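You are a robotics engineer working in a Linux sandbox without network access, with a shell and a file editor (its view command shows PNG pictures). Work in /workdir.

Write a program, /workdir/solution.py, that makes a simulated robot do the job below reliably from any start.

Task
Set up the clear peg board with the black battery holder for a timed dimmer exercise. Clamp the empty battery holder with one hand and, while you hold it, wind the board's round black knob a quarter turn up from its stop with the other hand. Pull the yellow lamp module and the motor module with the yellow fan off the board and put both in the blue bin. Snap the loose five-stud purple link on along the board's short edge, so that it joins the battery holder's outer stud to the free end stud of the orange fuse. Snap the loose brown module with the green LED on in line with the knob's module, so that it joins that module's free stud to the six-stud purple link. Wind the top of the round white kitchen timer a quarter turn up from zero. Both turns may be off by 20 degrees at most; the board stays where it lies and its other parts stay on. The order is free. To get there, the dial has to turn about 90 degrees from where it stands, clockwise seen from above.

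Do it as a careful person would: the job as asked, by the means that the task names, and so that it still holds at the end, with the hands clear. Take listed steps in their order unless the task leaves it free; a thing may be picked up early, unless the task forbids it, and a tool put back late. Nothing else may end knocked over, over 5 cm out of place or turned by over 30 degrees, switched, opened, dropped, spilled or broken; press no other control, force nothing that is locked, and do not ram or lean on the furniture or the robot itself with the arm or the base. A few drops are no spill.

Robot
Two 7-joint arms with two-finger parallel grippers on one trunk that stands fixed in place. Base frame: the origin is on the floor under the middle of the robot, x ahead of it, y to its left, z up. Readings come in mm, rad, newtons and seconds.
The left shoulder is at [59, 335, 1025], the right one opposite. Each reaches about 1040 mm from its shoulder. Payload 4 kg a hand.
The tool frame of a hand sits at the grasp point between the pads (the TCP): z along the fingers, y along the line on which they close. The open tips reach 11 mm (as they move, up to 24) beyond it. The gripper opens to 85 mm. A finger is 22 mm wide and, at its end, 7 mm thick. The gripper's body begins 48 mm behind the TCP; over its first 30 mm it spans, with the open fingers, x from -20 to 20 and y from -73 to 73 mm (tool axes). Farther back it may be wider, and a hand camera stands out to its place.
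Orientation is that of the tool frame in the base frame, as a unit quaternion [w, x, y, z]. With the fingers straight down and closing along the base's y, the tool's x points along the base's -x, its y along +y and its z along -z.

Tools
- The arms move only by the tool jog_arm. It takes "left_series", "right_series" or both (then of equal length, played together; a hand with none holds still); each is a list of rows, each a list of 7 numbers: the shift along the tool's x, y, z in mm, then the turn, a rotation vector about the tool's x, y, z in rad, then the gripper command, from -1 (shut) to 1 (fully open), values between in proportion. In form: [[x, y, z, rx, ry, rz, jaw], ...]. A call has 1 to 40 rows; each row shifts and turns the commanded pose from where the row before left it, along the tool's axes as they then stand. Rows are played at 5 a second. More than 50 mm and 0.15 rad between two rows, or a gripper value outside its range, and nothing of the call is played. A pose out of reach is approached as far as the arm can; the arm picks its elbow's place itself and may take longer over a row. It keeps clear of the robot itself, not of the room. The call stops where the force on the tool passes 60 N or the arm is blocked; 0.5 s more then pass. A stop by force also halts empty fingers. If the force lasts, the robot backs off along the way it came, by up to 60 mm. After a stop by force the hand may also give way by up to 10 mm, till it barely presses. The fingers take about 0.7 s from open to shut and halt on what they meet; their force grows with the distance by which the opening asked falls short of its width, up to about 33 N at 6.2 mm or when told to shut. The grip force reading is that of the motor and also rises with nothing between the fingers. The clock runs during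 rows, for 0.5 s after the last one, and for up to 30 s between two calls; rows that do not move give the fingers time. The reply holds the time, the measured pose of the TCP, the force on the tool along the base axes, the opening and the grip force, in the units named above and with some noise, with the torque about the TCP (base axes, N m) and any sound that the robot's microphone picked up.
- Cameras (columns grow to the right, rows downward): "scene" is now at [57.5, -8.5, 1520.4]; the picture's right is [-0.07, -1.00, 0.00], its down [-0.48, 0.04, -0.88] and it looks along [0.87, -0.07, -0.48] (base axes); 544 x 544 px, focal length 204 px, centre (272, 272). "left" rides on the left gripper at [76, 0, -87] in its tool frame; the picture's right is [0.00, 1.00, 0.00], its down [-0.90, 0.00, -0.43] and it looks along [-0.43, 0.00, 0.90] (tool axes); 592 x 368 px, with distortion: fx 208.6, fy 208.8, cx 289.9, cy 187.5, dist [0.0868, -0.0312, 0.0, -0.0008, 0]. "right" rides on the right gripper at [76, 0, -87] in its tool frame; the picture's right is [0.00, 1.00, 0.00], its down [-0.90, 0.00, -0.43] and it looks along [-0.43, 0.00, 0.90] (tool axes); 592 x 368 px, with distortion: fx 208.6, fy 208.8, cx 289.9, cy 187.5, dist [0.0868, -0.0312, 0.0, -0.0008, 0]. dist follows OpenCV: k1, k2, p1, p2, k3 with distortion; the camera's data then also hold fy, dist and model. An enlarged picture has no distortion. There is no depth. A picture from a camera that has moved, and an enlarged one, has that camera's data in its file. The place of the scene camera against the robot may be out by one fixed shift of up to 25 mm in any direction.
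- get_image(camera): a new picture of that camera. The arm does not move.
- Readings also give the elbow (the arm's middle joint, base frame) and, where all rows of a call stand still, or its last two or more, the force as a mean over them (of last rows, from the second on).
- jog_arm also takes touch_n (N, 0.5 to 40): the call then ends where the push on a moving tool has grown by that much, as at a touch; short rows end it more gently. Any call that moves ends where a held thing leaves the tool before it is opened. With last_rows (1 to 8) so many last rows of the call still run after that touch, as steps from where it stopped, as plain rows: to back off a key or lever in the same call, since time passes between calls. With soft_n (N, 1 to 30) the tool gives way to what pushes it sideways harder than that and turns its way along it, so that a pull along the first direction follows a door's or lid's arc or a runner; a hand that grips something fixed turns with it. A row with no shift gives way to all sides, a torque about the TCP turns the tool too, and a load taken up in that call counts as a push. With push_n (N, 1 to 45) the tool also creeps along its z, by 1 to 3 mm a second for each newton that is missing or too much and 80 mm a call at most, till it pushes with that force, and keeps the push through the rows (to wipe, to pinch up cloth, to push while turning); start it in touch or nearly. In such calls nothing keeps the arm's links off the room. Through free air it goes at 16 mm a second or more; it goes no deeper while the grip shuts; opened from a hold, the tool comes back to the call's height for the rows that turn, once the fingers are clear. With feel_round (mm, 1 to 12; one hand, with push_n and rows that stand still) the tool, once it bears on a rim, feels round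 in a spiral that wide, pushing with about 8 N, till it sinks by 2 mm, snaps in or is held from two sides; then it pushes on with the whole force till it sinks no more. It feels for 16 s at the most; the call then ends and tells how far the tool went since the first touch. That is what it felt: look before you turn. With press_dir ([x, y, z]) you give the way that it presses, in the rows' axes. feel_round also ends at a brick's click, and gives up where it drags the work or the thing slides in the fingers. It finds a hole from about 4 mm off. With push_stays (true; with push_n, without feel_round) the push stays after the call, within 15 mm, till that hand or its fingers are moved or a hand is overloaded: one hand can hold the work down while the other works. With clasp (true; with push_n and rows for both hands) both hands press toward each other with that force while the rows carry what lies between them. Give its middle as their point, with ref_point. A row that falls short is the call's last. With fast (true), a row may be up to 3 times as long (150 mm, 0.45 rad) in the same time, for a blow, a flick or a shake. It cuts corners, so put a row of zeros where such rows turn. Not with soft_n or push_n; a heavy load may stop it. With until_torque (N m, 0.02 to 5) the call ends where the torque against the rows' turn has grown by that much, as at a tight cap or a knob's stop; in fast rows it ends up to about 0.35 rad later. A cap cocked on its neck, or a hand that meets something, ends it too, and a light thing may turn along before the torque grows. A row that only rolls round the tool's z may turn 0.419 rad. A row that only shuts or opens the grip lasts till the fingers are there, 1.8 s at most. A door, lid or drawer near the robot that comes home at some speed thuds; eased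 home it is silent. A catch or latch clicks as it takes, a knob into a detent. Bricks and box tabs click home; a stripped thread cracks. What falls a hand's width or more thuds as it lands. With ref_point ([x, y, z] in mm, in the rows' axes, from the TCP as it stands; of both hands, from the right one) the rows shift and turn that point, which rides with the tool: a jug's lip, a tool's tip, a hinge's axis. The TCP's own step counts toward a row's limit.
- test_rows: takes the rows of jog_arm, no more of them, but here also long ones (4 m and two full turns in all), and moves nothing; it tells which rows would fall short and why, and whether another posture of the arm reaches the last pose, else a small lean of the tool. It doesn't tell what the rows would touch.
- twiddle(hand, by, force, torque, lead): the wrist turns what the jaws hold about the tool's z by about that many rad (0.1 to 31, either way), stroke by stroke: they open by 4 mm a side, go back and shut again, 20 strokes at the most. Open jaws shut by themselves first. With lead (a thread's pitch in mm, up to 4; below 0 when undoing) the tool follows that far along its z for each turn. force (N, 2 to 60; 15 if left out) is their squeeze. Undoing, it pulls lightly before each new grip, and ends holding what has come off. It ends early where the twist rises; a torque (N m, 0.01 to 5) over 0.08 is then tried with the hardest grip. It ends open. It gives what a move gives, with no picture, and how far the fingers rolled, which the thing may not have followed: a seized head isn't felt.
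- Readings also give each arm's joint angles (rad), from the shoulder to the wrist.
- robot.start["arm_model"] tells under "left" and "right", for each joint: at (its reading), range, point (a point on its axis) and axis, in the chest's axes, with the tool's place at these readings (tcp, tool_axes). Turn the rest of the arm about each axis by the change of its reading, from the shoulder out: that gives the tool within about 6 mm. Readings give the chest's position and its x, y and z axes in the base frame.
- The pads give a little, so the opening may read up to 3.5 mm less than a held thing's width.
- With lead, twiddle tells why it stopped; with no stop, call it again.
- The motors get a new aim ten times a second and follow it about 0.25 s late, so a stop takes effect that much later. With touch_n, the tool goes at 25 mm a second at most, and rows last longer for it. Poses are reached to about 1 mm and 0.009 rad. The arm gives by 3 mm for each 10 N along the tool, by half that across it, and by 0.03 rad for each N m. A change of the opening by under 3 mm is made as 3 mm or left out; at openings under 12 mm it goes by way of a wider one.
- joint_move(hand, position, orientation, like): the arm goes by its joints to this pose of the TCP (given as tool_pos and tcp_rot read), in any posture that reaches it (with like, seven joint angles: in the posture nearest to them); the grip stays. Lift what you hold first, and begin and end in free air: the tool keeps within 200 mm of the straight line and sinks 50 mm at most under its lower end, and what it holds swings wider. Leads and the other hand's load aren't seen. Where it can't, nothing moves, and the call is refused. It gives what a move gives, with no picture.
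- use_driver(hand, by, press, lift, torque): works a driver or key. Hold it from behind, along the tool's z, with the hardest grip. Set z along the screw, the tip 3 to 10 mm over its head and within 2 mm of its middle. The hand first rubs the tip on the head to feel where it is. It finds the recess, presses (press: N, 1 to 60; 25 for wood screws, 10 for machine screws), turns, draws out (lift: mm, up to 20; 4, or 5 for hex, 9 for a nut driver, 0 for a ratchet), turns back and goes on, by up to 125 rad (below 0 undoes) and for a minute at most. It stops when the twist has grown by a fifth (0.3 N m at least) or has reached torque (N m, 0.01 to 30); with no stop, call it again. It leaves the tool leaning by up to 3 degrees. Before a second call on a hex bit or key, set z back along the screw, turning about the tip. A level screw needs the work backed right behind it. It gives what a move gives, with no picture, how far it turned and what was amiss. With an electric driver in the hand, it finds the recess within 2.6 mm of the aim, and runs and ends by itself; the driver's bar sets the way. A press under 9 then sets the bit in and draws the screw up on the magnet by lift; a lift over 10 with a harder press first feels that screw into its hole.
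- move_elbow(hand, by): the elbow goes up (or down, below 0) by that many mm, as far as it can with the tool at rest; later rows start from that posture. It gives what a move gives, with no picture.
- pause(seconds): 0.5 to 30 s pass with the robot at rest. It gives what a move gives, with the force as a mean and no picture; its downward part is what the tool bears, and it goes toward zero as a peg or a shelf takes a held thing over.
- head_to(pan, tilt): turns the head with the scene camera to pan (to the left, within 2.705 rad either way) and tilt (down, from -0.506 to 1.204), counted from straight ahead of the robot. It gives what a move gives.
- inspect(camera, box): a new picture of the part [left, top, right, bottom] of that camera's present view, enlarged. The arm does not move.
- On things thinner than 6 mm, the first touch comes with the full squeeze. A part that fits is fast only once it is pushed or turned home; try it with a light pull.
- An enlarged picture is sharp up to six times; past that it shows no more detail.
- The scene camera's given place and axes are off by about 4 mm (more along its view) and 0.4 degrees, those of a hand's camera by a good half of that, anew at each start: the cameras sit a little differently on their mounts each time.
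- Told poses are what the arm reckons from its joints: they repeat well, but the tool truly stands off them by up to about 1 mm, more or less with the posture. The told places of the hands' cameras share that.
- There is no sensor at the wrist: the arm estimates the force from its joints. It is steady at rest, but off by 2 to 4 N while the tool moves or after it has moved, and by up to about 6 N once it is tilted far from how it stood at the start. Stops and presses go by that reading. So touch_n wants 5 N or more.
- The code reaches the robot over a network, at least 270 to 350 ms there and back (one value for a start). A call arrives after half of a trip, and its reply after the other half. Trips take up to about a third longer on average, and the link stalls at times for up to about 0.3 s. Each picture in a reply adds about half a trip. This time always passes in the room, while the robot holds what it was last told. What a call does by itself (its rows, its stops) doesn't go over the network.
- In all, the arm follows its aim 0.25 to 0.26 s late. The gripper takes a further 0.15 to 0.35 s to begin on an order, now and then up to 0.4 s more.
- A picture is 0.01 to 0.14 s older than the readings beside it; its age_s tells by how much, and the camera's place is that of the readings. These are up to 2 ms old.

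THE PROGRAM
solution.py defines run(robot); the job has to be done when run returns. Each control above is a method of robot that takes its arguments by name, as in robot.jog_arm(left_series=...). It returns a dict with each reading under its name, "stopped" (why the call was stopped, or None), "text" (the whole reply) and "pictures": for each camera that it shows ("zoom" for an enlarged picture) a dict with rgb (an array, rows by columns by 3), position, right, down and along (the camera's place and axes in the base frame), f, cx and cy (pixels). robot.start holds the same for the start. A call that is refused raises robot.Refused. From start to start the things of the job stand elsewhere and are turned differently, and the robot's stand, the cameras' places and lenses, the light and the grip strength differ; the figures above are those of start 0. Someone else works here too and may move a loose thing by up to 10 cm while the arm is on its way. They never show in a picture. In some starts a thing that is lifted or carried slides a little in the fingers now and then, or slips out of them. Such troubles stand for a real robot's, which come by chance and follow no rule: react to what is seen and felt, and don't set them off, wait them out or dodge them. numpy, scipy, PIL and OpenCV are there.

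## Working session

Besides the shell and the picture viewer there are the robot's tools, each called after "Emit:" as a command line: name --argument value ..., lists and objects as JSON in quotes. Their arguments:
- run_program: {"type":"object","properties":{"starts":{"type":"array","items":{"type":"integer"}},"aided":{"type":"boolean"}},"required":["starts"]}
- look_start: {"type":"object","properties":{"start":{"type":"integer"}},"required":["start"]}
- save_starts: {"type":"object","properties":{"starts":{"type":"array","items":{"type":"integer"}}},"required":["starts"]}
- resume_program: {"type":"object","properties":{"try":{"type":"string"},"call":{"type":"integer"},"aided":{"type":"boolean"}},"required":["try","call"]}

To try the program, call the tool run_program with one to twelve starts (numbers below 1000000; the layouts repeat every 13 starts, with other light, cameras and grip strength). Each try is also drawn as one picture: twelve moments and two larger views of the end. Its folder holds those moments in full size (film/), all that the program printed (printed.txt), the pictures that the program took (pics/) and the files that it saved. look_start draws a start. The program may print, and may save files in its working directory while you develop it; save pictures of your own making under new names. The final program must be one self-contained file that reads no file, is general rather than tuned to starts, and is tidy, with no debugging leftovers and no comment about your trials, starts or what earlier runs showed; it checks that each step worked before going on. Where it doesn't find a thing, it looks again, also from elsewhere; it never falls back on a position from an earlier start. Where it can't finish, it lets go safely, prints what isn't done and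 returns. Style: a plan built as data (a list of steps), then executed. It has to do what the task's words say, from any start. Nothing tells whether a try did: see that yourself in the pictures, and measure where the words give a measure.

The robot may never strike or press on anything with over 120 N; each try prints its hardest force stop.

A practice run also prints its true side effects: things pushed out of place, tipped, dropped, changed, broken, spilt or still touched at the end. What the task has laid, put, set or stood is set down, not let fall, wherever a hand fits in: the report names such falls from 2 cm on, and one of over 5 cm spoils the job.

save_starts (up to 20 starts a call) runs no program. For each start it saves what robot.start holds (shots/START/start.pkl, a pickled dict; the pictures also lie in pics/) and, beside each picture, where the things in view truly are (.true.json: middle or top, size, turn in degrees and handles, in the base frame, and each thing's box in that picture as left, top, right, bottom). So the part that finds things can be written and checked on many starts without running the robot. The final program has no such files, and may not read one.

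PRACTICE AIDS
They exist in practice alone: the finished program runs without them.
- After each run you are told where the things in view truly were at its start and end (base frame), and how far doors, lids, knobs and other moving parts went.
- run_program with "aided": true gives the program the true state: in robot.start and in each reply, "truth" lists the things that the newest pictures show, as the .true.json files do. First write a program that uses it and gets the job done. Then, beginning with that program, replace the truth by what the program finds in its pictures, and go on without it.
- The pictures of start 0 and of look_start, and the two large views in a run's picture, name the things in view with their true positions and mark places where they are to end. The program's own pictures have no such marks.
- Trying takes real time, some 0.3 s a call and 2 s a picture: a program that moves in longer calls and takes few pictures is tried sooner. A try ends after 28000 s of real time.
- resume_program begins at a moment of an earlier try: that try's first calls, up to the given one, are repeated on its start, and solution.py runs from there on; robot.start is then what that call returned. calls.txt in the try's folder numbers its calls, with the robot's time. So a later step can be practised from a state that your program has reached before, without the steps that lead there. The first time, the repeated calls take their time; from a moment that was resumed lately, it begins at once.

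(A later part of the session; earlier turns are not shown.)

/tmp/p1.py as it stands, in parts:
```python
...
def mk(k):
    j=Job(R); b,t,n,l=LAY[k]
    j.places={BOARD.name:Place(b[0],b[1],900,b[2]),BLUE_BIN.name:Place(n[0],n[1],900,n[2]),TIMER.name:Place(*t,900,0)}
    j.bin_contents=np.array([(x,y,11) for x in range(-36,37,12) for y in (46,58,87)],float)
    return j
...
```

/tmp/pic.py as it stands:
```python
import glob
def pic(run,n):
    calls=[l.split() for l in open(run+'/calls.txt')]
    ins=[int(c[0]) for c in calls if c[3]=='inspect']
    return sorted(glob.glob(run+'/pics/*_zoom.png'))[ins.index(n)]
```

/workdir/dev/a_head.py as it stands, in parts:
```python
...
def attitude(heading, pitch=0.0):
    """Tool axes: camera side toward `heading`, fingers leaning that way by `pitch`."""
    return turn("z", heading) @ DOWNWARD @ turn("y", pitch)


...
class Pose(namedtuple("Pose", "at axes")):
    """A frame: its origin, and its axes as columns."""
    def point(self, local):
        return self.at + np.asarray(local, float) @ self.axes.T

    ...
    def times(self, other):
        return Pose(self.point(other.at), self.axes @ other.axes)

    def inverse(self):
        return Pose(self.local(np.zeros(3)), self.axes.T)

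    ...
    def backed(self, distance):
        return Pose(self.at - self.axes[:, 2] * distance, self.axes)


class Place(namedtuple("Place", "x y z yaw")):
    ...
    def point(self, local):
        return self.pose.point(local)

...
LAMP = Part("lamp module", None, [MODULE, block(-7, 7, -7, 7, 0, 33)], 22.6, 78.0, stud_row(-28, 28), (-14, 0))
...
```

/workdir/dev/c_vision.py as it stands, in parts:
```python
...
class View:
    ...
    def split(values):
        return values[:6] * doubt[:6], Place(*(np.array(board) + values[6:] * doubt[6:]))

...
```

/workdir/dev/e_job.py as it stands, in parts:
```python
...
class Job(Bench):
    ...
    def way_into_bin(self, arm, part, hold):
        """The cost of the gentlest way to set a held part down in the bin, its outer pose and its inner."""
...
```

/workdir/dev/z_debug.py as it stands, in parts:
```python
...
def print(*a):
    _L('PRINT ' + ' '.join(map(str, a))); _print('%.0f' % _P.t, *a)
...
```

```bash
cd /workdir/runs; for s in 39 43 44; do echo "--- $s"; grep -E "MEASURE|PRINT|==|OFF_SEAT|SIGHT|DIAL|heard" 050_start$s/log.txt | sed -e 's/MEASURE //; s/  */ /g' | cut -c1-150 | tail -n +6 | grep -v -E "timer|DIAL"; done
```

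```text
--- 39
 39 96.0 l blue bin ok [911. 25.5 899.3 219. ] truth ([911.0, 25.0, 962.0], -141.0, 0, None)
 41 104.8 l peg board ok [639.1 70.8 899.3 -90. ] truth ([639.0, 70.0, 904.0], -90.0, 0, None)
 45 114.3 jog l n=6 p=[601.9 85.4 963. ] F=[ 2.9 -1.9 -1.6] w=22.6 g=37 q7=2.25 ['heard: pop']
 48 122.6 l blue bin ok [911.5 26. 899.3 219. ] truth ([911.0, 25.0, 962.0], -141.0, 0, None)
 53 137.5 l blue bin ok [910.5 25.5 899.3 218.8] truth ([911.0, 25.0, 962.0], -141.0, 0, None)
 53 137.5 == put the fan module in the blue bin 
 55 139.7 l blue bin ok [911. 25.5 899.3 219. ] truth ([911.0, 25.0, 962.0], -141.0, 0, None)
 57 147.9 l peg board ok [638.8 71.6 899.3 -90.2] truth ([639.0, 71.0, 904.0], -90.0, 0, None)
 61 158.0 jog l n=6 p=[600.7 -26.4 963. ] F=[ 0.2 -1.2 -1.5] w=22.6 g=36 q7=2.12 ['heard: pop']
 64 166.7 l blue bin ok [911.5 25.5 899.3 219. ] truth ([911.0, 25.0, 962.0], -141.0, 0, None)
 66 172.4 PRINT put the fan module in the blue bin: something in the bin is in the way
 68 174.3 l blue bin ok [911.5 25.5 899.3 219. ] truth ([911.0, 25.0, 962.0], -141.0, 0, None)
 74 191.0 l blue bin ok [911. 25.5 899.3 218.8] truth ([911.0, 25.0, 962.0], -141.0, 0, None)
 74 191.0 == clamp the holder and wind the knob 
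 76 196.5 l peg board ok [638.5 72.9 899.3 -90. ] truth ([639.0, 72.0, 904.0], -90.0, 0, None)
 84 215.8 SIGHT_KNOB (([583.03, 31.68, 930.9], 2), 0.0)
 92 231.5 SIGHT_KNOB (([583.63, 31.68, 930.9], 82), 81.1)
 96 245.0 == press the board's parts home 
 96 245.0 == snap on the five-stud link 
 96 245.0 OFF_SEAT 136.1
 98 249.8 l five-stud link ok [668.8 281. 899.3 -0. ] truth ([669.0, 280.0, 905.0], 0.0, 0, None)
105 264.2 l peg board ok [638.7 73.8 899.3 -90. ] truth ([639.0, 73.0, 904.0], -90.0, 0, None)
111 275.6 l five-stud link ok [612.6 201.5 913.3 -92.7] truth ([613.0, 201.0, 918.0], 87.0, 0, None)
113 277.4 l peg board ok [638.6 73.8 899.3 -90. ] truth ([639.0, 73.0, 904.0], -90.0, 0, None)
113 277.4 OFF_SEAT 4.8
113 277.4 PRINT snap on the five-stud link: the five-stud link does not lie on its studs
113 277.4 OFF_SEAT 4.8
115 280.6 l five-stud link ok [612.8 201.4 913.2 -92.7] truth ([613.0, 201.0, 918.0], 87.0, 0, None)
122 292.1 l peg board ok [638.9 73.7 899.3 -90.1] truth ([639.0, 73.0, 904.0], -90.0, 0, None)
128 303.0 l five-stud link ok [611.7 200.7 913.3 -90.1] truth ([612.0, 200.0, 918.0], 90.0, 0, None)
130 304.8 l peg board ok [639.2 75.3 899.3 -90.2] truth ([639.0, 74.0, 904.0], -90.0, 0, None)
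130 304.8 OFF_SEAT 0.7
134 316.0 jog l n=7 {'push_n': 14} p=[612.1 201.2 945. ] F=[-3.1 2.3 12.9] w=0.0 g=28 q7=-0.15 ['heard: snap']
135 317.9 == snap on the LED module {'snap': 1}
135 317.9 OFF_SEAT 223.8
137 323.0 l LED module ok [ 539. -148.9 899.3 -0.1] truth ([539.0, -150.0, 906.0], 0.0, 0, None)
144 337.1 l peg board ok [639.4 74.7 899.3 -90.2] truth ([640.0, 74.0, 904.0], -90.0, 0, None)
150 349.1 l LED module ok [640.9 33.2 913.5 -91.3] truth ([641.0, 32.0, 920.0], 89.0, 0, None)
152 351.0 l peg board ok [640.4 75.8 899.3 -90.4] truth ([641.0, 75.0, 904.0], -90.0, 0, None)
152 351.0 OFF_SEAT 1.3
157 364.6 jog l n=7 {'push_n': 18} p=[641.1 33.4 942.8] F=[-3.3 4.2 18.5] w=0.0 g=27 q7=-0.42 ['heard: snap']
158 366.7 == check the board {'snap': 1}
160 368.8 l peg board ok [640.3 75.6 899.3 -90.1] truth ([641.0, 75.0, 904.0], -90.0, 0, None)
203 451.8 == take the hands clear {'snap': 1}
204 458.1 PRINT All steps are done.
--- 43
 39 96.4 r blue bin ok [870.5 -93.5 899.1 200.5] truth ([870.0, -93.0, 962.0], -160.0, 0, None)
 42 108.7 l peg board ok [468.1 27.7 899.4 -43.6] truth ([467.0, 28.0, 904.0], -43.0, 0, None)
 46 118.2 jog l n=6 p=[432.6 10.1 963.1] F=[-1.7 -0.2 -2.1] w=22.4 g=39 q7=1.08 ['heard: pop']
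 49 125.5 l blue bin ok [871.5 -94. 899.4 200.5] truth ([870.0, -93.0, 962.0], -160.0, 0, None)
 54 140.0 l blue bin ok [871.5 -94.5 899.4 200. ] truth ([870.0, -93.0, 962.0], -160.0, 0, None)
 54 140.0 == put the fan module in the blue bin 
 57 150.6 r blue bin ok [870.5 -93.5 899.1 200.8] truth ([870.0, -93.0, 962.0], -160.0, 0, None)
 60 162.7 l peg board ok [469.1 27.2 899.4 -43.5] truth ([468.0, 27.0, 904.0], -43.0, 0, None)
 63 169.9 jog l n=2 p=[514.8 -67.9 937.9] F=[-1.7 -0.9 0.1] w=22.4 g=39 q7=1.14 ['heard: pop']
 67 180.4 l blue bin ok [871.5 -93.5 899.4 200.2] truth ([870.0, -93.0, 962.0], -160.0, 0, None)
 73 196.8 l blue bin ok [871.5 -94. 899.4 200. ] truth ([870.0, -93.0, 962.0], -160.0, 0, None)
 73 196.8 == clamp the holder and wind the knob 
 75 204.8 l peg board ok [469. 25.7 899.4 -43.3] truth ([469.0, 26.0, 904.0], -43.0, 0, None)
 83 223.6 SIGHT_KNOB (([460.13, -44.81, 930.1], 1), 0.0)
 91 238.8 SIGHT_KNOB (([460.28, -44.06, 930.1], 1), 0.9)
 99 256.0 SIGHT_KNOB (([459.98, -44.06, 930.1], 1), 1.2)
101 262.3 jog r n=14 p=[459.9 -45. 957.3] F=[ 0.6 -2.1 0.9] w=0.0 g=31 q7=0.03 ['heard: pop']
107 273.7 SIGHT_KNOB (([460.43, -43.76, 930.1], 1), 0.5)
111 285.9 PRINT clamp the holder and wind the knob: the knob stands at 1 degrees
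113 291.0 l peg board ok [469.5 25.5 899.4 -43.4] truth ([469.0, 26.0, 904.0], -43.0, 0, None)
119 304.4 jog l n=7 {'push_n': 18} p=[417.6 113.4 936.2] F=[-5.8 3.2 18.3] w=0.0 g=31 q7=-0.06 ['heard: snap']
122 313.1 l peg board ok [469.3 24.7 899.4 -43.3] truth ([469.0, 26.0, 904.0], -43.0, 0, None)
130 331.0 SIGHT_KNOB (([460.47, -45.61, 930.1], 1), 0.3)
138 346.4 SIGHT_KNOB (([460.62, -44.86, 930.1], 3), 1.2)
146 363.9 SIGHT_KNOB (([460.62, -45.01, 930.1], 41), 41.0)
154 379.0 SIGHT_KNOB (([460.47, -45.01, 930.1], 73), 72.9)
162 392.2 SIGHT_KNOB (([460.47, -45.01, 930.1], 93), 91.6)
166 404.3 == press the board's parts home 
166 404.3 == snap on the five-stud link 
166 404.3 OFF_SEAT 277.5
168 411.0 l five-stud link ok [662.1 179.7 899.4 -0.1] truth ([661.0, 180.0, 905.0], 0.0, 0, None)
175 424.1 l peg board ok [470.5 24.2 899.4 -43.3] truth ([470.0, 25.0, 904.0], -43.0, 0, None)
181 434.8 l five-stud link ok [360.7 90.2 912.8 -43.2] truth ([360.0, 90.0, 918.0], -43.0, 0, None)
183 436.5 l peg board ok [471.4 23.5 899.4 -43.4] truth ([471.0, 24.0, 904.0], -43.0, 0, None)
183 436.5 OFF_SEAT 0.6
187 447.2 jog l n=7 {'push_n': 14} p=[361.1 89.6 945.5] F=[-1.7 0.9 12.7] w=0.0 g=32 q7=1.24 ['heard: snap']
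188 449.0 == snap on the LED module {'snap': 1}
188 449.0 OFF_SEAT 257.2
191 459.1 r LED module ok [ 530.3 -250.7 899.1 0. ] truth ([531.0, -250.0, 906.0], 0.0, 0, None)
198 471.7 r peg board ok [469.3 23.3 899.1 -43.4] truth ([471.0, 24.0, 904.0], -43.0, 0, None)
204 482.6 r LED module FAILED [499.9 -5.6 911.3 -43.4] truth ([502.0, -4.0, 920.0], -44.0, 0, None)
206 484.8 r LED module ok [500.8 -5.4 913. -43.8] truth ([502.0, -4.0, 920.0], -44.0, 0, None)
209 488.1 r peg board FAILED [469.3 23.3 899.1 -43.4] truth ([471.0, 24.0, 904.0], -43.0, 0, None)
209 488.1 PRINT snap on the LED module: the LED module does not lie on its studs
209 488.1 OFF_SEAT 1.1
211 490.8 r LED module FAILED [500.8 -5.4 913. -43.8] truth ([502.0, -4.0, 920.0], -44.0, 0, None)
213 493.1 r LED module ok [500.7 -5.4 912.8 -43.7] truth ([502.0, -4.0, 920.0], -44.0, 0, None)
216 496.3 r peg board FAILED [469.3 23.3 899.1 -43.4] truth ([471.0, 24.0, 904.0], -43.0, 0, None)
216 496.3 PRINT snap on the LED module: the LED module does not lie on its studs
216 496.3 OFF_SEAT 1.0
218 499.2 r LED module FAILED [500.7 -5.4 912.8 -43.7] truth ([502.0, -4.0, 920.0], -44.0, 0, None)
220 501.5 r LED module ok [500.5 -5.3 912.9 -43.7] truth ([502.0, -4.0, 920.0], -44.0, 0, None)
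223 505.1 r peg board FAILED [469.3 23.3 899.1 -43.4] truth ([471.0, 24.0, 904.0], -43.0, 0, None)
223 505.1 PRINT snap on the LED module: the LED module does not lie on its studs
223 505.1 OFF_SEAT 0.8
225 508.0 r LED module FAILED [500.5 -5.3 912.9 -43.7] truth ([502.0, -4.0, 920.0], -44.0, 0, None)
227 510.2 r LED module ok [500.7 -5.3 913.1 -43.7] truth ([502.0, -4.0, 920.0], -44.0, 0, None)
230 513.5 r peg board FAILED [469.3 23.3 899.1 -43.4] truth ([471.0, 24.0, 904.0], -43.0, 0, None)
230 513.5 PRINT snap on the LED module: the LED module does not lie on its studs
230 513.5 == take the hands clear 
231 519.6 == check the board 
233 523.9 l peg board ok [471.3 23.9 899.4 -43.4] truth ([471.0, 24.0, 904.0], -43.0, 0, None)
279 607.8 == take the hands clear 
280 613.6 PRINT Not done: snap on the LED module
--- 44
 39 97.6 l blue bin ok [817. 171.5 899.4 70. ] truth ([817.0, 171.0, 962.0], 70.0, 0, None)
 42 107.4 l peg board ok [474.3 143. 899.4 78.2] truth ([472.0, 143.0, 904.0], 78.0, 0, None)
 46 116.9 jog l n=6 p=[435.2 137.1 962.8] F=[-1.3 0.3 -2.3] w=22.4 g=30 q7=2.54 ['heard: pop']
 50 128.0 l blue bin ok [817.5 171.5 899.4 69.8] truth ([817.0, 171.0, 962.0], 70.0, 0, None)
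 56 145.4 l blue bin ok [817.5 171.5 899.4 70. ] truth ([817.0, 171.0, 962.0], 70.0, 0, None)
 56 145.4 == put the fan module in the blue bin 
 58 147.5 l blue bin ok [818. 171.5 899.4 70. ] truth ([817.0, 171.0, 962.0], 70.0, 0, None)
 61 157.0 l peg board ok [474.3 142.2 899.5 78. ] truth ([472.0, 144.0, 904.0], 78.0, 0, None)
 64 164.8 jog l n=2 p=[458.1 245.2 938.9] F=[-2. 0.8 -0.8] w=22.4 g=30 q7=2.63 ['heard: pop']
 69 178.9 l blue bin ok [818. 171.5 899.4 70. ] truth ([817.0, 171.0, 962.0], 70.0, 0, None)
 75 196.3 l blue bin ok [817.5 171.5 899.4 70. ] truth ([817.0, 171.0, 962.0], 70.0, 0, None)
 75 196.3 == clamp the holder and wind the knob 
 78 210.0 r peg board ok [472.8 141.7 899.6 78.1] truth ([472.0, 142.0, 904.0], 78.0, 0, None)
 86 228.4 SIGHT_KNOB (([536.13, 171.55, 930.4], 0), 0.0)
 94 244.0 SIGHT_KNOB (([536.13, 171.7, 930.4], 82), 81.9)
 98 256.0 == press the board's parts home 
 98 256.0 == snap on the five-stud link 
 98 256.0 OFF_SEAT 304.3
101 267.5 l five-stud link ok [644. 230.4 899.4 0.2] truth ([643.0, 230.0, 905.0], 0.0, 0, None)
108 281.5 l peg board ok [472.5 142.4 899.4 78.1] truth ([472.0, 142.0, 904.0], 78.0, 0, None)
114 292.9 l five-stud link ok [475.5 13.7 913.1 78.6] truth ([475.0, 14.0, 918.0], 78.0, 0, None)
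116 294.7 l peg board ok [473.4 142.6 899.4 78.4] truth ([473.0, 142.0, 904.0], 78.0, 0, None)
116 294.7 OFF_SEAT 0.3
120 305.6 jog l n=7 {'push_n': 14} p=[475.1 13.9 945.4] F=[-2.6 2.6 13.3] w=0.0 g=21 q7=0.13 ['heard: snap']
121 307.5 == snap on the LED module {'snap': 1}
121 307.5 OFF_SEAT 407.2
124 317.3 r LED module ok [ 513.6 -200.9 899.6 0.1] truth ([513.0, -200.0, 906.0], 0.0, 0, None)
131 331.4 r peg board ok [473.7 141.6 899.6 78.2] truth ([473.0, 142.0, 904.0], 78.0, 0, None)
137 342.6 r LED module ok [484.8 180.9 912.1 81.3] truth ([484.0, 182.0, 918.0], -99.0, 0, None)
139 344.6 r peg board ok [473.9 141.7 899.6 78.1] truth ([473.0, 142.0, 904.0], 78.0, 0, None)
139 344.6 OFF_SEAT 4.0
139 344.6 PRINT snap on the LED module: the LED module does not lie on its studs
139 344.6 OFF_SEAT 4.0
142 356.7 l LED module ok [484.8 181.4 911.8 81.5] truth ([484.0, 182.0, 918.0], -99.0, 0, None)
149 367.9 l peg board ok [473.6 142.4 899.4 78.4] truth ([473.0, 142.0, 904.0], 78.0, 0, None)
155 379.1 l LED module ok [482.3 184. 913.1 79. ] truth ([481.0, 184.0, 920.0], -101.0, 0, None)
157 380.8 l peg board ok [473.6 142.8 899.4 78.4] truth ([473.0, 143.0, 904.0], 78.0, 0, None)
157 380.8 OFF_SEAT 0.5
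162 394.2 jog l n=7 {'push_n': 18} p=[482.5 183.1 943. ] F=[-2.3 1.9 18.7] w=0.0 g=21 q7=-0.64 ['heard: snap']
163 396.1 == check the board {'snap': 1}
165 398.0 l peg board ok [473.7 142.3 899.4 78.5] truth ([473.0, 142.0, 904.0], 78.0, 0, None)
207 477.1 == take the hands clear {'snap': 1}
208 484.0 PRINT All steps are done.
```

```bash
cd /workdir/runs; awk '$1>=80 && $1<=100 || $1>=139 && $1<=146' 050_start43/log.txt | cut -c1-135; echo; awk '$1>=99 && $1<=111' 050_start39/log.txt | cut -c1-150;  echo; awk '$1>=125 && $1<=137' 050_start44/log.txt | cut -c1-150
```

```text
 80 220.3   jog l n=2  p=[434.8 132.3 937.7] F=[-1.7  1.3  1.6] w=59.2 g=0 q7=-1.11  
 81 222.3   jog l n=2  p=[434.8 132.1 937.9] F=[-1.6  1.5  2. ] w=59.2 g=17 q7=-1.11  
 82 223.6   jog r n=2  p=[461.  -44.5 962.9] F=[ 1.3 -1.4  3.2] w=28.0 g=0 q7=0.04  
 83 223.6 SIGHT_KNOB (([460.13, -44.81, 930.1], 1), 0.0)
 84 226.0   jog r n=2  p=[461.  -44.5 962.9] F=[ 1.3 -1.5  3.2] w=0.0 g=31 q7=0.04  
 85 227.0   jog r n=1  p=[460.1 -44.8 958.6] F=[ 0.5 -3.2  2.1] w=0.0 g=31 q7=0.04  
 86 229.5   jog r n=8 {'touch_n': 5.0} p=[460.  -44.5 955. ] F=[ 0.3 -3.7  2.7] w=0.0 g=29 q7=0.04 8 (right hand): the force on the too
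 87 231.7   jog r n=7 {'push_n': 3.0} p=[460.  -44.5 955. ] F=[ 0.6 -3.6  2.6] w=0.0 g=29 q7=0.04  
 88 235.3   jog r n=14 {'push_n': 3.0} p=[460.4 -44.6 954.9] F=[ 0.2 -3.5  3.1] w=0.0 g=29 q7=-1.53  
 89 237.0   jog r n=4  p=[459.8 -44.3 964.8] F=[ 2.2 -2.8  0.9] w=0.0 g=31 q7=-1.53  
 90 238.8   jog r n=2  p=[459.8 -44.3 964.5] F=[ 2.2 -2.8  0.9] w=28.0 g=0 q7=-1.53  
 91 238.8 SIGHT_KNOB (([460.28, -44.06, 930.1], 1), 0.9)
 92 241.3   jog r n=2  p=[459.8 -44.3 964.5] F=[ 2.2 -2.8  0.9] w=0.0 g=31 q7=-1.53  
 93 244.9   jog r n=14  p=[459.6 -44.4 957.5] F=[ 0.8 -1.1  0.8] w=0.0 g=31 q7=0.03  
 94 246.9   jog r n=8 {'touch_n': 5.0} p=[459.6 -44.4 955.1] F=[ 1.6 -0.9  2.7] w=0.0 g=29 q7=0.02 6 (right hand): the force on the too
 95 249.1   jog r n=7 {'push_n': 3.0} p=[459.6 -44.3 955.1] F=[ 1.9 -0.9  2.4] w=0.0 g=29 q7=0.02  
 96 252.8   jog r n=14 {'push_n': 3.0} p=[459.5 -44.9 955. ] F=[-0.3 -1.3  4.4] w=0.0 g=29 q7=-1.53  
 97 254.4   jog r n=4  p=[460.  -44.6 964.7] F=[-0.1 -1.7  0. ] w=0.0 g=31 q7=-1.53  
 98 256.0   jog r n=2  p=[459.9 -44.6 964.4] F=[-0.2 -1.7  0. ] w=28.0 g=0 q7=-1.53  
 99 256.0 SIGHT_KNOB (([459.98, -44.06, 930.1], 1), 1.2)
100 258.6   jog r n=2  p=[459.9 -44.6 964.4] F=[-0.1 -1.6  0. ] w=0.0 g=31 q7=-1.53  
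139 348.9   jog r n=2  p=[460.1 -45.3 964.7] F=[ 0.9 -1.1  0.7] w=0.0 g=31 q7=-1.55  
140 352.5   jog r n=14  p=[460.5 -45.9 958.2] F=[-1.4 -2.8  1.8] w=0.0 g=31 q7=-0.03  
141 354.8   jog r n=8 {'touch_n': 5.0} p=[460.8 -45.4 955.3] F=[-0.2 -1.9  2.8] w=0.0 g=29 q7=-0.03 7 (right hand): the force on the to
142 357.0   jog r n=7 {'push_n': 3.0} p=[460.6 -45.3 955.3] F=[-0.8 -1.5  3.5] w=0.0 g=29 q7=-0.03  
143 360.6   jog r n=14 {'push_n': 3.0} p=[460.5 -45.3 955.2] F=[ 1.2 -2.9  4.9] w=0.0 g=29 q7=-1.55  
144 362.3   jog r n=4  p=[460.1 -45.3 963.6] F=[ 1.1 -2.  -1.2] w=0.0 g=31 q7=-1.55  
145 363.9   jog r n=2  p=[460.1 -45.3 963.5] F=[ 1.2 -2.1 -1.2] w=28.0 g=0 q7=-1.55  
146 363.9 SIGHT_KNOB (([460.62, -45.01, 930.1], 41), 41.0)

 99 251.8   jog l n=2  p=[668.4 281.6 975.2] F=[ 1.   0.  -0.7] w=25.5 g=0 q7=1.44  
100 254.7   jog l n=10 {'touch_n': 8.0} p=[668.3 281.3 924.6] F=[ 1.4  0.3 -1.2] w=25.5 g=0 q7=1.43  
101 256.6   jog l n=2  p=[668.4 281.2 925. ] F=[ 1.2  0.4 -0.7] w=13.3 g=36 q7=1.43  
102 258.7   jog l n=6  p=[668.6 281.5 949.9] F=[ 0.5  0.5 -0.5] w=13.3 g=36 q7=1.43  
103 260.2   jog l n=3  p=[668.4 280.9 975.9] F=[ 1.1 -0.4 -0.3] w=13.3 g=36 q7=1.43  
104 264.2   jog l n=15  p=[ 610.6  198.9 1006.7] F=[ 0.6  0.6 -0.6] w=13.3 g=37 q7=-0.16  
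105 264.2 MEASURE l peg board ok [638.7  73.8 899.3 -90. ] truth ([639.0, 73.0, 904.0], -90.0, 0, None)
106 267.0   jog l n=1  p=[611.  200.3 988.1] F=[ 1.7  0.9 -0.5] w=13.3 g=37 q7=-0.14  
107 270.1   jog l n=11 {'touch_n': 5.0} p=[611.4 200.7 939. ] F=[2.1 1.5 3.5] w=13.3 g=38 q7=-0.14  
108 272.2   jog l n=2  p=[611.4 200.7 939. ] F=[ 2.   1.1 -1.4] w=21.8 g=0 q7=-0.14  
109 274.1   jog l n=5  p=[611.3 200.6 987.6] F=[ 2.1 -0.8 -1.1] w=21.8 g=0 q7=-0.14  
110 275.6   jog l n=3  p=[ 610.6  199.4 1015.9] F=[-1.1  0.8  0.2] w=25.2 g=0 q7=-0.16  
111 275.6 MEASURE l five-stud link ok [612.6 201.5 913.3 -92.7] truth ([613.0, 201.0, 918.0], 87.0, 0, None)

125 319.0   jog r n=1  p=[ 513.4 -201.5  974.8] F=[0.5 0.7 2.2] w=34.6 g=0 q7=1.34  
126 321.9   jog r n=10 {'touch_n': 8.0} p=[ 514.1 -201.1  925.1] F=[-0.5  0.3  0.9] w=34.6 g=0 q7=1.35  
127 323.6   jog r n=2  p=[ 514.1 -201.1  925.5] F=[-0.3  0.3  1.2] w=22.4 g=31 q7=1.35  
128 325.7   jog r n=6  p=[ 513.6 -201.6  949.9] F=[ 0.2 -0.2 -0.3] w=22.4 g=31 q7=1.34  
129 327.1   jog r n=3  p=[ 513.8 -201.7  975.3] F=[0.5 1.2 0.2] w=22.4 g=31 q7=1.34  
130 331.4   jog r n=16  p=[ 481.4  185.2 1007.7] F=[-1.2  1.5  0.8] w=22.4 g=31 q7=-1.02  
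131 331.4 MEASURE r peg board ok [473.7 141.6 899.6  78.2] truth ([473.0, 142.0, 904.0], 78.0, 0, None)
132 334.2   jog r n=2  p=[482.6 181.4 988. ] F=[-0.1  0.7  0.7] w=22.4 g=31 q7=-1.00  
133 337.6   jog r n=11 {'touch_n': 5.0} p=[482.6 181.2 939.6] F=[-0.1  0.4  2.5] w=22.4 g=30 q7=-0.97 11 (right hand): the force on the tool changed b
134 339.3   jog r n=2  p=[482.6 181.2 939.6] F=[0.  0.5 2. ] w=31.1 g=0 q7=-0.97  
135 341.1   jog r n=5  p=[482.6 182.5 987.2] F=[ 0.3 -0.1  1.5] w=31.1 g=0 q7=-0.99  
136 342.6   jog r n=3  p=[ 482.   183.3 1013. ] F=[-1.   0.5  1.1] w=34.3 g=0 q7=-1.03  
137 342.6 MEASURE r LED module ok [484.8 180.9 912.1  81.3] truth ([484.0, 182.0, 918.0], -99.0, 0, None)
```

```bash
cd /workdir/runs; for s in 39 40 41 42 43 44; do awk '/snap on the five/{f=1} /check the board/{f=0} f' 050_start$s/log.txt | grep -E "touch_n': 5.0|push_n|OFF_SEAT [0-9]\.|w=(13|22)\.[0-9] .*" | grep -E "touch_n|push_n|OFF|n=2 " | sed -e "s/ jog//; s/(.*hand): the force.*/T/; s/g=.*q7=[-0-9.]*//; s/  */ /g" | cut -c1-100 | grep -v -E "n=2 .* 9[789][0-9]\.[0-9]\]" | uniq; echo; done | head -90
```

```text
101 256.6 l n=2 p=[668.4 281.2 925. ] F=[ 1.2 0.4 -0.7] w=13.3 
107 270.1 l n=11 {'touch_n': 5.0} p=[611.4 200.7 939. ] F=[2.1 1.5 3.5] w=13.3 
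113 277.4 OFF_SEAT 4.8
118 287.0 l n=2 p=[612.7 201.4 938.8] F=[ 0.1 0.8 -0.7] w=13.3 
124 298.3 l n=11 {'touch_n': 5.0} p=[611.6 199.9 939.2] F=[ 1. -1.8 1.8] w=13.3 11 T
130 304.8 OFF_SEAT 0.7
133 313.7 l n=10 {'touch_n': 5.0} p=[611.6 201. 946.5] F=[1. 0.9 0.9] w=0.0 9 T
134 316.0 l n=7 {'push_n': 14} p=[612.1 201.2 945. ] F=[-3.1 2.3 12.9] w=0.0 ['heard: snap']
140 329.5 l n=2 p=[ 538.1 -147.9 925. ] F=[ 0.4 -0.3 -0.4] w=22.6 
146 343.6 l n=11 {'touch_n': 5.0} p=[638.8 33.1 938.9] F=[ 0.3 -0.6 1.9] w=22.6 11 T
152 351.0 OFF_SEAT 1.3
155 360.1 l n=10 {'touch_n': 5.0} p=[641. 33.5 944.2] F=[1.3 1.3 0.5] w=0.0 10 T
156 362.3 l n=7 {'push_n': 14} p=[641.3 33.3 943.8] F=[ 0.4 1.9 13.6] w=0.0 
157 364.6 l n=7 {'push_n': 18} p=[641.1 33.4 942.8] F=[-3.3 4.2 18.5] w=0.0 ['heard: snap']

105 255.7 l n=2 p=[650.9 313.1 923.8] F=[-0.9 -0.4 0. ] w=13.2 
111 268.7 l n=11 {'touch_n': 5.0} p=[593.2 231.1 937.8] F=[-1.1 0.8 2.4] w=13.2 11 T
112 270.3 l n=2 p=[593.2 231.1 937.8] F=[-0.9 1.2 1.8] w=22.1 
117 275.3 OFF_SEAT 1.5
120 283.6 l n=10 {'touch_n': 5.0} p=[599.5 233.8 946.6] F=[-0.9 -1. 2.5] w=0.0 8 T
121 285.7 l n=7 {'push_n': 14} p=[599.7 233.7 945.7] F=[-3.5 -0.6 14.2] w=0.0 
122 287.9 l n=7 {'push_n': 18} p=[599.4 233.7 944.9] F=[-4.2 -0.3 19. ] w=0.0 ['heard: snap']
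128 300.7 l n=2 p=[ 521.7 -117. 923.5] F=[-0.2 -0.1 0.5] w=22.5 
134 313.4 l n=11 {'touch_n': 5.0} p=[622.9 65. 937. ] F=[-0.7 -0.6 1.9] w=22.5 11 T
140 319.7 OFF_SEAT 0.5
143 328.1 l n=10 {'touch_n': 5.0} p=[625.1 65.5 944. ] F=[-0.4 -1.3 2.1] w=0.0 8 T
144 330.3 l n=7 {'push_n': 14} p=[625.2 65.4 943.7] F=[-0.9 -0.7 13.5] w=0.0 
145 332.4 l n=7 {'push_n': 18} p=[625.5 65.3 943.6] F=[-3.6 0.1 17.6] w=0.0 
146 334.6 l n=7 {'push_n': 24} p=[625.1 65.6 942.5] F=[-5.1 0.3 24.8] w=0.0 ['heard: snap']

 99 249.8 l n=2 p=[608.3 230.6 925.7] F=[-0.7 0.1 0.6] w=13.1 
105 262.0 l n=11 {'touch_n': 5.0} p=[648.6 52.1 939.6] F=[ 0.3 1.1 -0.8] w=13.1 11 T
106 263.6 l n=2 p=[648.6 52.2 939.6] F=[ 0.3 1. -1.4] w=22.1 
111 268.6 OFF_SEAT 0.5
114 277.4 l n=10 {'touch_n': 5.0} p=[649.4 50.5 947.7] F=[-0.7 2.1 1. ] w=0.0 10 T
115 279.7 l n=7 {'push_n': 14} p=[649.8 50.8 946.3] F=[-2.8 4.6 12.3] w=0.0 ['heard: snap']
122 298.4 r n=2 p=[ 475.6 -200.9 926.1] F=[-0.5 1.4 0. ] w=22.7 
128 309.9 r n=11 {'touch_n': 5.0} p=[493.5 -13.1 939.7] F=[-1.7 1.2 4. ] w=22.7 
134 317.6 OFF_SEAT 1.4
137 326.4 r n=10 {'touch_n': 5.0} p=[493. -13. 943.9] F=[-1.7 1.6 1.8] w=0.0 9 T
138 328.6 r n=7 {'push_n': 14} p=[493.3 -12.9 943.6] F=[-5.3 -1.2 15.3] w=0.0 
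139 330.8 r n=7 {'push_n': 18} p=[493.5 -12.7 943.5] F=[-5.9 -1.7 18.3] w=0.0 
140 333.2 r n=7 {'push_n': 24} p=[493.5 -12.5 942.6] F=[-4.6 -2.1 23.3] w=0.0 ['heard: snap']

103 275.7 l n=2 p=[632.7 231. 925.7] F=[ 0.1 0.1 -0.2] w=13.3 
109 289.4 l n=11 {'touch_n': 5.0} p=[509.7 -32.7 938.8] F=[-0.3 0.2 -0.7] w=13.3 11 T
110 291.0 l n=2 p=[509.7 -32.7 938.8] F=[-0.3 0.2 -1.3] w=22.0 
115 296.8 OFF_SEAT 0.6
118 305.9 l n=10 {'touch_n': 5.0} p=[509.9 -31.6 947. ] F=[-1.2 0.9 0.4] w=0.0 10 T
119 308.1 l n=7 {'push_n': 14} p=[510. -31.5 945.3] F=[-3. 2.8 13. ] w=0.0 ['heard: snap']
129 330.3 r n=2 p=[ 504.6 -198.7 925.1] F=[-0.5 0. 0.1] w=22.3 
135 343.4 r n=11 {'touch_n': 5.0} p=[449.7 126.7 938.6] F=[0.3 0.4 1.5] w=22.3 11 T
141 349.9 OFF_SEAT 0.3
144 358.7 r n=10 {'touch_n': 5.0} p=[449.8 127. 944.7] F=[-1.1 -1. 1.5] w=0.0 9 T
145 360.9 r n=7 {'push_n': 14} p=[449.9 127.2 944.3] F=[-3.2 -3.8 14.7] w=0.0 
146 363.1 r n=7 {'push_n': 18} p=[449.9 127.1 943.2] F=[-3.5 -3.6 16.3] w=0.0 ['heard: snap']

171 417.3 l n=2 p=[662.8 180.1 924.5] F=[-2. 0.3 1.6] w=13.2 
177 429.9 l n=11 {'touch_n': 5.0} p=[360. 90.4 938. ] F=[-2.7 0. 0.7] w=13.2 11 T
178 431.5 l n=2 p=[359.9 90.5 938. ] F=[-2.8 0. 0.2] w=22.0 
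183 436.5 OFF_SEAT 0.6
186 445.0 l n=10 {'touch_n': 5.0} p=[360.9 89.4 947.2] F=[-2.5 0. 1.9] w=0.0 7 T
187 447.2 l n=7 {'push_n': 14} p=[361.1 89.6 945.5] F=[-1.7 0.9 12.7] w=0.0 ['heard: snap']
194 465.3 r n=2 p=[ 531. -250.8 924.8] F=[ 0.4 -1.5 3. ] w=22.4 
200 477.6 r n=11 {'touch_n': 5.0} p=[500.1 -5.2 937.9] F=[ 1.2 -2.4 3. ] w=22.4 11 T
209 488.1 OFF_SEAT 1.1
216 496.3 OFF_SEAT 1.0
223 505.1 OFF_SEAT 0.8

104 274.2 l n=2 p=[640.6 230.4 926.3] F=[-0.3 1.5 0.7] w=13.6 
110 287.7 l n=11 {'touch_n': 5.0} p=[474.1 13.5 940.2] F=[1.2 0.3 1.9] w=13.6 11 T
111 289.4 l n=2 p=[473.9 13.4 939.2] F=[1.8 0.2 0.2] w=22.4 
116 294.7 OFF_SEAT 0.3
119 303.4 l n=10 {'touch_n': 5.0} p=[475.1 14.1 947.2] F=[0.3 0.9 2. ] w=0.0 8 T
120 305.6 l n=7 {'push_n': 14} p=[475.1 13.9 945.4] F=[-2.6 2.6 13.3] w=0.0 ['heard: snap']
127 323.6 r n=2 p=[ 514.1 -201.1 925.5] F=[-0.3 0.3 1.2] w=22.4 
132 334.2 r n=2 p=[482.6 181.4 988. ] F=[-0.1 0.7 0.7] w=22.4 
133 337.6 r n=11 {'touch_n': 5.0} p=[482.6 181.2 939.6] F=[-0.1 0.4 2.5] w=22.4 11 T
139 344.6 OFF_SEAT 4.0
145 362.9 l n=2 p=[484.9 181. 937.4] F=[-0.2 0.6 0.7] w=22.4 
151 374.0 l n=11 {'touch_n': 5.0} p=[481.9 183.8 939. ] F=[0.3 0.7 1.3] w=22.4 11 T
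157 380.8 OFF_SEAT 0.5
160 389.7 l n=10 {'touch_n': 5.0} p=[482.7 183.3 944.6] F=[0.8 1.5 0.9] w=0.0 8 T
161 391.9 l n=7 {'push_n': 14} p=[482.8 183.2 944.2] F=[-1.2 1.7 14.4] w=0.0 
162 394.2 l n=7 {'push_n': 18} p=[482.5 183.1 943. ] F=[-2.3 1.9 18.7] w=0.0 ['heard: snap']
```

```bash
cat /tmp/p1.py; cat /workdir/dev/layouts.py; cd /workdir/runs; grep -h WAY_INTO 050_start4[0-4]/log.txt | cut -c1-90 | head -30; ls /workdir /workdir/shots | head -60
```

```text
import sys,pickle,time; sys.path.insert(0,'/workdir'); sys.path.insert(0,'/workdir/dev')
from solution import *
from layouts import LAY
np.set_printoptions(precision=1,suppress=True,linewidth=200)
class R: start=pickle.load(open('/workdir/shots/0/start.pkl','rb'))
def mk(k):
    j=Job(R); b,t,n,l=LAY[k]
    j.places={BOARD.name:Place(b[0],b[1],900,b[2]),BLUE_BIN.name:Place(n[0],n[1],900,n[2]),TIMER.name:Place(*t,900,0)}
    j.bin_contents=np.array([(x,y,11) for x in range(-36,37,12) for y in (46,58,87)],float)
    return j
if __name__=='__main__':
  for k in range(13):
    j=mk(k); o=[]
    for arm in j.arms:
        for part in (LAMP,FAN):
            seat=j.seat(part)
            poses=[Pose(seat.point([0,27.*e,5.5]),attitude(seat.yaw+90*e,-25.)).backed(23.5) for e in (1,-1)]
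            ef=[j.effort(arm,p,hand_points(32),j.obstacles(BOARD)) for p in poses]; t=time.time()
            c,a,b=j.way_into_bin(arm,part,poses[0].inverse().times(seat.pose)); low=b.times(poses[0].inverse().times(seat.pose)).point(np.vstack(part.shape))[:,2].min()-904
            o.append('%s%s %4.0f %4.0f c%5.1f fall%4.1f'%(arm.name[0],part.name[0],*ef,c,low))
    print(k,' | '.join(o),'%.1fs'%(time.time()-t),flush=True)
LAY={0:((639,70,-90),(775,-258),(911,25,-141),(539,-150)),1:((620,102,-90),(748,-242),(907,59,-150),(520,-118)),2:((530,-5,-168),(573,-218),(864,-118,72),(478,-200)),
3:((457,83,102),(685,-288),(860,-49,-66),(504,-200)),4:((467,28,-43),(747,-395),(870,-93,-160),None),5:((472,143,78),(856,-119),(817,171,70),(513,-200)),
6:((657,20,-90),(851,-308),(894,-32,-169),(557,-200)),7:((459,54,178),(599,-367),(781,-115,176),(402,-150)),8:((520,177,-93),(644,-70),(911,1,-67),(520,-92)),
9:((532,153,-90),(613,-91),(829,-56,31),(520,-100)),10:((490,151,159),(815,4),(797,186,-4),(470,-57)),11:((541,70,-90),(764,-139),(766,292,6),(441,-150)),12:((556,20,-90),(712,-218),(904,152,-39),(456,-200))}
 39  93.2 WAY_INTO_BIN ('left', np.float64(6.2), array([895.2, 124.6, 981.3]))
 39  93.2 WAY_INTO_BIN ('right', np.float64(37.8), array([ 889. ,   57.7, 1010.4]))
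 46 112.6 WAY_INTO_BIN ('left', np.float64(10.5), array([888.4, 119. , 985. ]))
 55 135.1 WAY_INTO_BIN ('left', np.float64(13.0), array([904.3, 114. , 982.6]))
 55 135.1 WAY_INTO_BIN ('right', np.float64(43.4), array([ 902.9,   60.7, 1014.7]))
 62 153.1 WAY_INTO_BIN ('left', np.float64(13.1), array([904.3, 114.1, 982.9]))
 39  95.9 WAY_INTO_BIN ('left', np.float64(32.2), array([ 830.9, -112.3,  999.7]))
 39  95.9 WAY_INTO_BIN ('right', np.float64(6.1), array([868.6, -92.9, 980.8]))
 46 114.0 WAY_INTO_BIN ('right', np.float64(6.1), array([870.1, -98.8, 981.6]))
 56 138.9 WAY_INTO_BIN ('left', np.float64(39.6), array([ 866.7, -118.4, 1006.3]))
 56 138.9 WAY_INTO_BIN ('right', np.float64(15.1), array([ 855.2, -102.6,  981.1]))
 63 156.7 WAY_INTO_BIN ('right', np.float64(13.1), array([874.4, -97.2, 981.8]))
 39  99.2 WAY_INTO_BIN ('left', np.float64(6.4), array([846.3, -80.6, 983.3]))
 39  99.2 WAY_INTO_BIN ('right', np.float64(10.1), array([859.2, -59.7, 985. ]))
 47 121.2 WAY_INTO_BIN ('left', np.float64(6.4), array([846.2, -80.1, 983.9]))
 58 155.1 WAY_INTO_BIN ('left', np.float64(25.0), array([816.3, -84. , 992.6]))
 58 155.1 WAY_INTO_BIN ('right', np.float64(16.1), array([843.7, -44.2, 985. ]))
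 65 174.8 WAY_INTO_BIN ('right', np.float64(15.8), array([843.9, -44.5, 985. ]))
 39  96.4 WAY_INTO_BIN ('left', np.float64(6.3), array([870.9, -22. , 982.9]))
 47 119.6 WAY_INTO_BIN ('left', np.float64(6.3), array([870.2, -20.3, 982.9]))
 57 150.6 WAY_INTO_BIN ('left', np.float64(23.5), array([868.3, -40.3, 991.6]))
 57 150.6 WAY_INTO_BIN ('right', np.float64(17.6), array([888.8, -92.1, 990.9]))
 65 173.4 WAY_INTO_BIN ('left', np.float64(13.6), array([873.5, -35.4, 983.5]))
 39  97.6 WAY_INTO_BIN ('left', np.float64(5.7), array([833.7, 182.5, 977.8]))
 39  97.6 WAY_INTO_BIN ('right', np.float64(32.6), array([ 809.4,  179.1, 1006.6]))
 47 118.4 WAY_INTO_BIN ('left', np.float64(5.7), array([833.7, 182.6, 978.3]))
 58 147.5 WAY_INTO_BIN ('left', np.float64(13.2), array([815.6, 202.3, 982.3]))
 58 147.5 WAY_INTO_BIN ('right', np.float64(43.1), array([ 790.1,  187.5, 1009.5]))
 66 168.4 WAY_INTO_BIN ('left', np.float64(13.2), array([814.8, 200.9, 982.7]))
/workdir:
dev
pics
runs
shots
solution.py
start0

/workdir/shots:
0
1
10
11
12
2
3
4
5
6
7
8
9
```

```bash
cd /workdir; cat > /tmp/p2.py <<'E'
exec(open('/tmp/p1.py').read().split("if __name__")[0])
for k in range(13):
    j=mk(k); o=[]; j.bin_contents=np.empty((0,3))
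    for lean in (-40,-25,-10,5,20):
        best=None
        for arm in j.arms:
            seat=j.seat(LAMP)
            p=Pose(seat.point([0,27.,5.5]),attitude(seat.yaw+90,lean)).backed(23.5); h=p.inverse().times(seat.pose)
            c,a,b=j.way_into_bin(arm,LAMP,h); m=b.times(h)
            r=(m.point([0,0,12])[2]-904-12, m.point(np.vstack(LAMP.shape))[:,2].min()-904, math.degrees(math.acos(-b.axes[2,2])), arm.name[0], c)
            if best is None or c<best[-1]: best=r
        o.append('%3d: drop%3.0f fall%3.0f p%2.0f %s'%(lean,*best[:4]))
    print('%2d'%k,' | '.join(o),flush=True)
E
time python3 /tmp/p2.py
```

```text
Traceback (most recent call last):
  File "/tmp/p2.py", line 9, in <module>
    c,a,b=j.way_into_bin(arm,LAMP,h); m=b.times(h)
          ~~~~~~~~~~~~~~^^^^^^^^^^^^
  File "/workdir/solution.py", line 1451, in g
    r = f(*a, **k); _L('%s %s' % (name.upper(), show(r, *a))); return r
                    ~~^^^^^^^^^^^^^^^^^^^^^^^^^^^^^^^^^^^^^^^
  File "/workdir/solution.py", line 1441, in _L
    _LOG.append('%3d %5.1f %s' % (_P.n, _P.t, text))
                                  ^^
NameError: name '_P' is not defined. Did you mean: 'UP'?

real	0m2.765s
user	0m1.702s
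sys	0m0.422s
```

```bash
cd /workdir; sed -i "s#^from solution import \*#for f in ('a_head','b_arm','c_vision','d_bench','e_job'): exec(open('/workdir/dev/%s.py'%f).read())#" /tmp/p1.py; time python3 /tmp/p2.py
```

```text
 0 -40: drop 28 fall  0 p42 l | -25: drop 28 fall  0 p35 l | -10: drop 39 fall 15 p35 l |   5: drop 38 fall 19 p36 l |  20: drop 54 fall 43 p36 l
 1 -40: drop 29 fall  0 p32 l | -25: drop 28 fall  0 p33 l | -10: drop 38 fall 14 p34 l |   5: drop 45 fall 27 p34 l |  20: drop 53 fall 43 p35 l
 2 -40: drop 29 fall  0 p26 r | -25: drop 26 fall  0 p27 r | -10: drop 25 fall  4 p27 r |   5: drop 15 fall  1 p28 r |  20: drop 25 fall 20 p28 r
 3 -40: drop 28 fall  0 p23 r | -25: drop 26 fall  0 p27 r | -10: drop 29 fall  5 p33 r |   5: drop 42 fall 27 p29 r |  20: drop 40 fall 34 p29 r
 4 -40: drop 29 fall  0 p31 r | -25: drop 34 fall  7 p33 r | -10: drop 41 fall 16 p38 l |   5: drop 40 fall 20 p39 l |  20: drop 48 fall 35 p40 l
 5 -40: drop 27 fall  0 p18 l | -25: drop 24 fall  0 p21 l | -10: drop 19 fall  0 p21 l |   5: drop 43 fall 27 p31 l |  20: drop  4 fall  1 p24 l
 6 -40: drop 35 fall  6 p36 l | -25: drop 40 fall 12 p36 l | -10: drop 36 fall 10 p42 l |   5: drop 51 fall 30 p42 l |  20: drop 50 fall 36 p43 l
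 7 -40: drop 27 fall  0 p17 r | -25: drop 24 fall  0 p18 r | -10: drop 17 fall  0 p19 r |   5: drop  9 fall  0 p19 r |  20: drop  0 fall  0 p20 r
 8 -40: drop 29 fall  0 p32 r | -25: drop 28 fall  0 p38 l | -10: drop 29 fall  3 p40 r |   5: drop 40 fall 20 p39 l |  20: drop 53 fall 43 p36 r
 9 -40: drop 29 fall  0 p34 l | -25: drop 28 fall  2 p28 r | -10: drop 29 fall  6 p33 l |   5: drop 33 fall 17 p30 r |  20: drop 52 fall 43 p33 l
10 -40: drop 28 fall  0 p19 l | -25: drop 24 fall  0 p20 l | -10: drop 18 fall  0 p20 l |   5: drop 10 fall  0 p20 l |  20: drop  0 fall  0 p20 l
11 -40: drop 26 fall  0 p13 l | -25: drop 21 fall  0 p13 l | -10: drop 14 fall  0 p13 l |   5: drop  5 fall  0 p13 l |  20: drop  0 fall  0 p20 l
12 -40: drop 26 fall  0 p55 r | -25: drop 31 fall  4 p31 l | -10: drop 31 fall  7 p33 l |   5: drop 46 fall 29 p32 l |  20: drop 53 fall 43 p36 l
real	0m51.474s
user	0m45.068s
sys	0m6.572s
```

```bash
cd /workdir/runs; awk '$1>=58 && $1<=72' 050_start39/log.txt | cut -c1-150; python3 - <<'E'
import glob,cv2,numpy as np,re
exec(open('/tmp/pic.py').read())
ims=[]
for run,ns in (('050_start39',(55,64,68,74)),('050_start40',(55,64,70,71,72))):
    for n in ns:
        try: f=pic(run,n)
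        except ValueError: continue
        im=cv2.resize(cv2.imread(f),(400,250)); cv2.putText(im,f'{run[-2:]} {n}',(5,20),0,0.6,(0,255,255),2); ims.append(im)
ims+= [np.zeros_like(ims[0])]*(-len(ims)%4)
cv2.imwrite('/tmp/k.png',np.vstack([np.hstack(ims[i:i+4]) for i in range(0,len(ims),4)]))
E
```

```text
 58 151.0   jog l n=2  p=[579.8 -25.7 983.3] F=[ 0.  -0.4  0.6] w=31.8 g=0 q7=2.11  
 59 154.1   jog l n=11 {'touch_n': 8.0} p=[601.  -25.8 938.4] F=[-0.2 -0.2 -0.5] w=31.8 g=0 q7=2.09  
 60 156.0   jog l n=2  p=[600.8 -26.  938.7] F=[-0.1 -0.1 -0.4] w=22.6 g=37 q7=2.09  
 61 158.0   jog l n=6  p=[600.7 -26.4 963. ] F=[ 0.2 -1.2 -1.5] w=22.6 g=36 q7=2.12  ['heard: pop']
 62 159.5   jog l n=3  p=[579.9 -26.3 984. ] F=[ 1.2 -0.3 -2.5] w=22.6 g=37 q7=2.11  
 62 159.5 WAY_INTO_BIN ('left', np.float64(13.5), array([900.3,  75.5, 984.1]))
 63 166.7   jog l n=29  p=[ 846.6   81.6 1119.3] F=[-1.4  2.  -0.9] w=22.6 g=37 q7=-0.19  
 64 166.7 MEASURE l blue bin ok [911.5  25.5 899.3 219. ] truth ([911.0, 25.0, 962.0], -141.0, 0, None)
 65 170.6   jog l n=30 {'touch_n': 5.0} p=[ 864.    79.6 1074.8] F=[ 1.3 -1.2 -2.7] w=22.6 g=37 q7=-0.21 11 (left hand): the force on the tool changed
 66 172.4   jog l n=4  p=[ 846.6   81.6 1119.6] F=[ 0.3 -0.7 -0.7] w=22.6 g=37 q7=-0.20  
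 66 172.4 PRINT put the fan module in the blue bin: something in the bin is in the way
 66 172.4 WAY_INTO_BIN ('left', np.float64(13.5), array([901. ,  75.4, 984.1]))
 67 174.3   jog l n=3  p=[ 838.1   83.4 1120. ] F=[-0.7  1.1 -1.4] w=22.6 g=37 q7=-0.19  
 68 174.3 MEASURE l blue bin ok [911.5  25.5 899.3 219. ] truth ([911.0, 25.0, 962.0], -141.0, 0, None)
 69 181.9   jog l n=30 {'touch_n': 5.0} p=[898.   74.9 987.3] F=[ 0.3 -0.1  1.2] w=22.6 g=37 q7=-0.19  
 70 182.9   jog l n=1 {'touch_n': 5.0} p=[899.8  74.2 986.5] F=[-0.8 -0.1  5.5] w=22.6 g=37 q7=-0.19  
 71 185.5   jog l n=2  p=[899.6  74.2 986.5] F=[ 0.7  0.3 -1.5] w=31.8 g=0 q7=-0.19  
 72 189.0   jog l n=13  p=[ 837.9   84.1 1119.7] F=[ 0.5 -0.1 -1.7] w=31.8 g=0 q7=-0.19  
```

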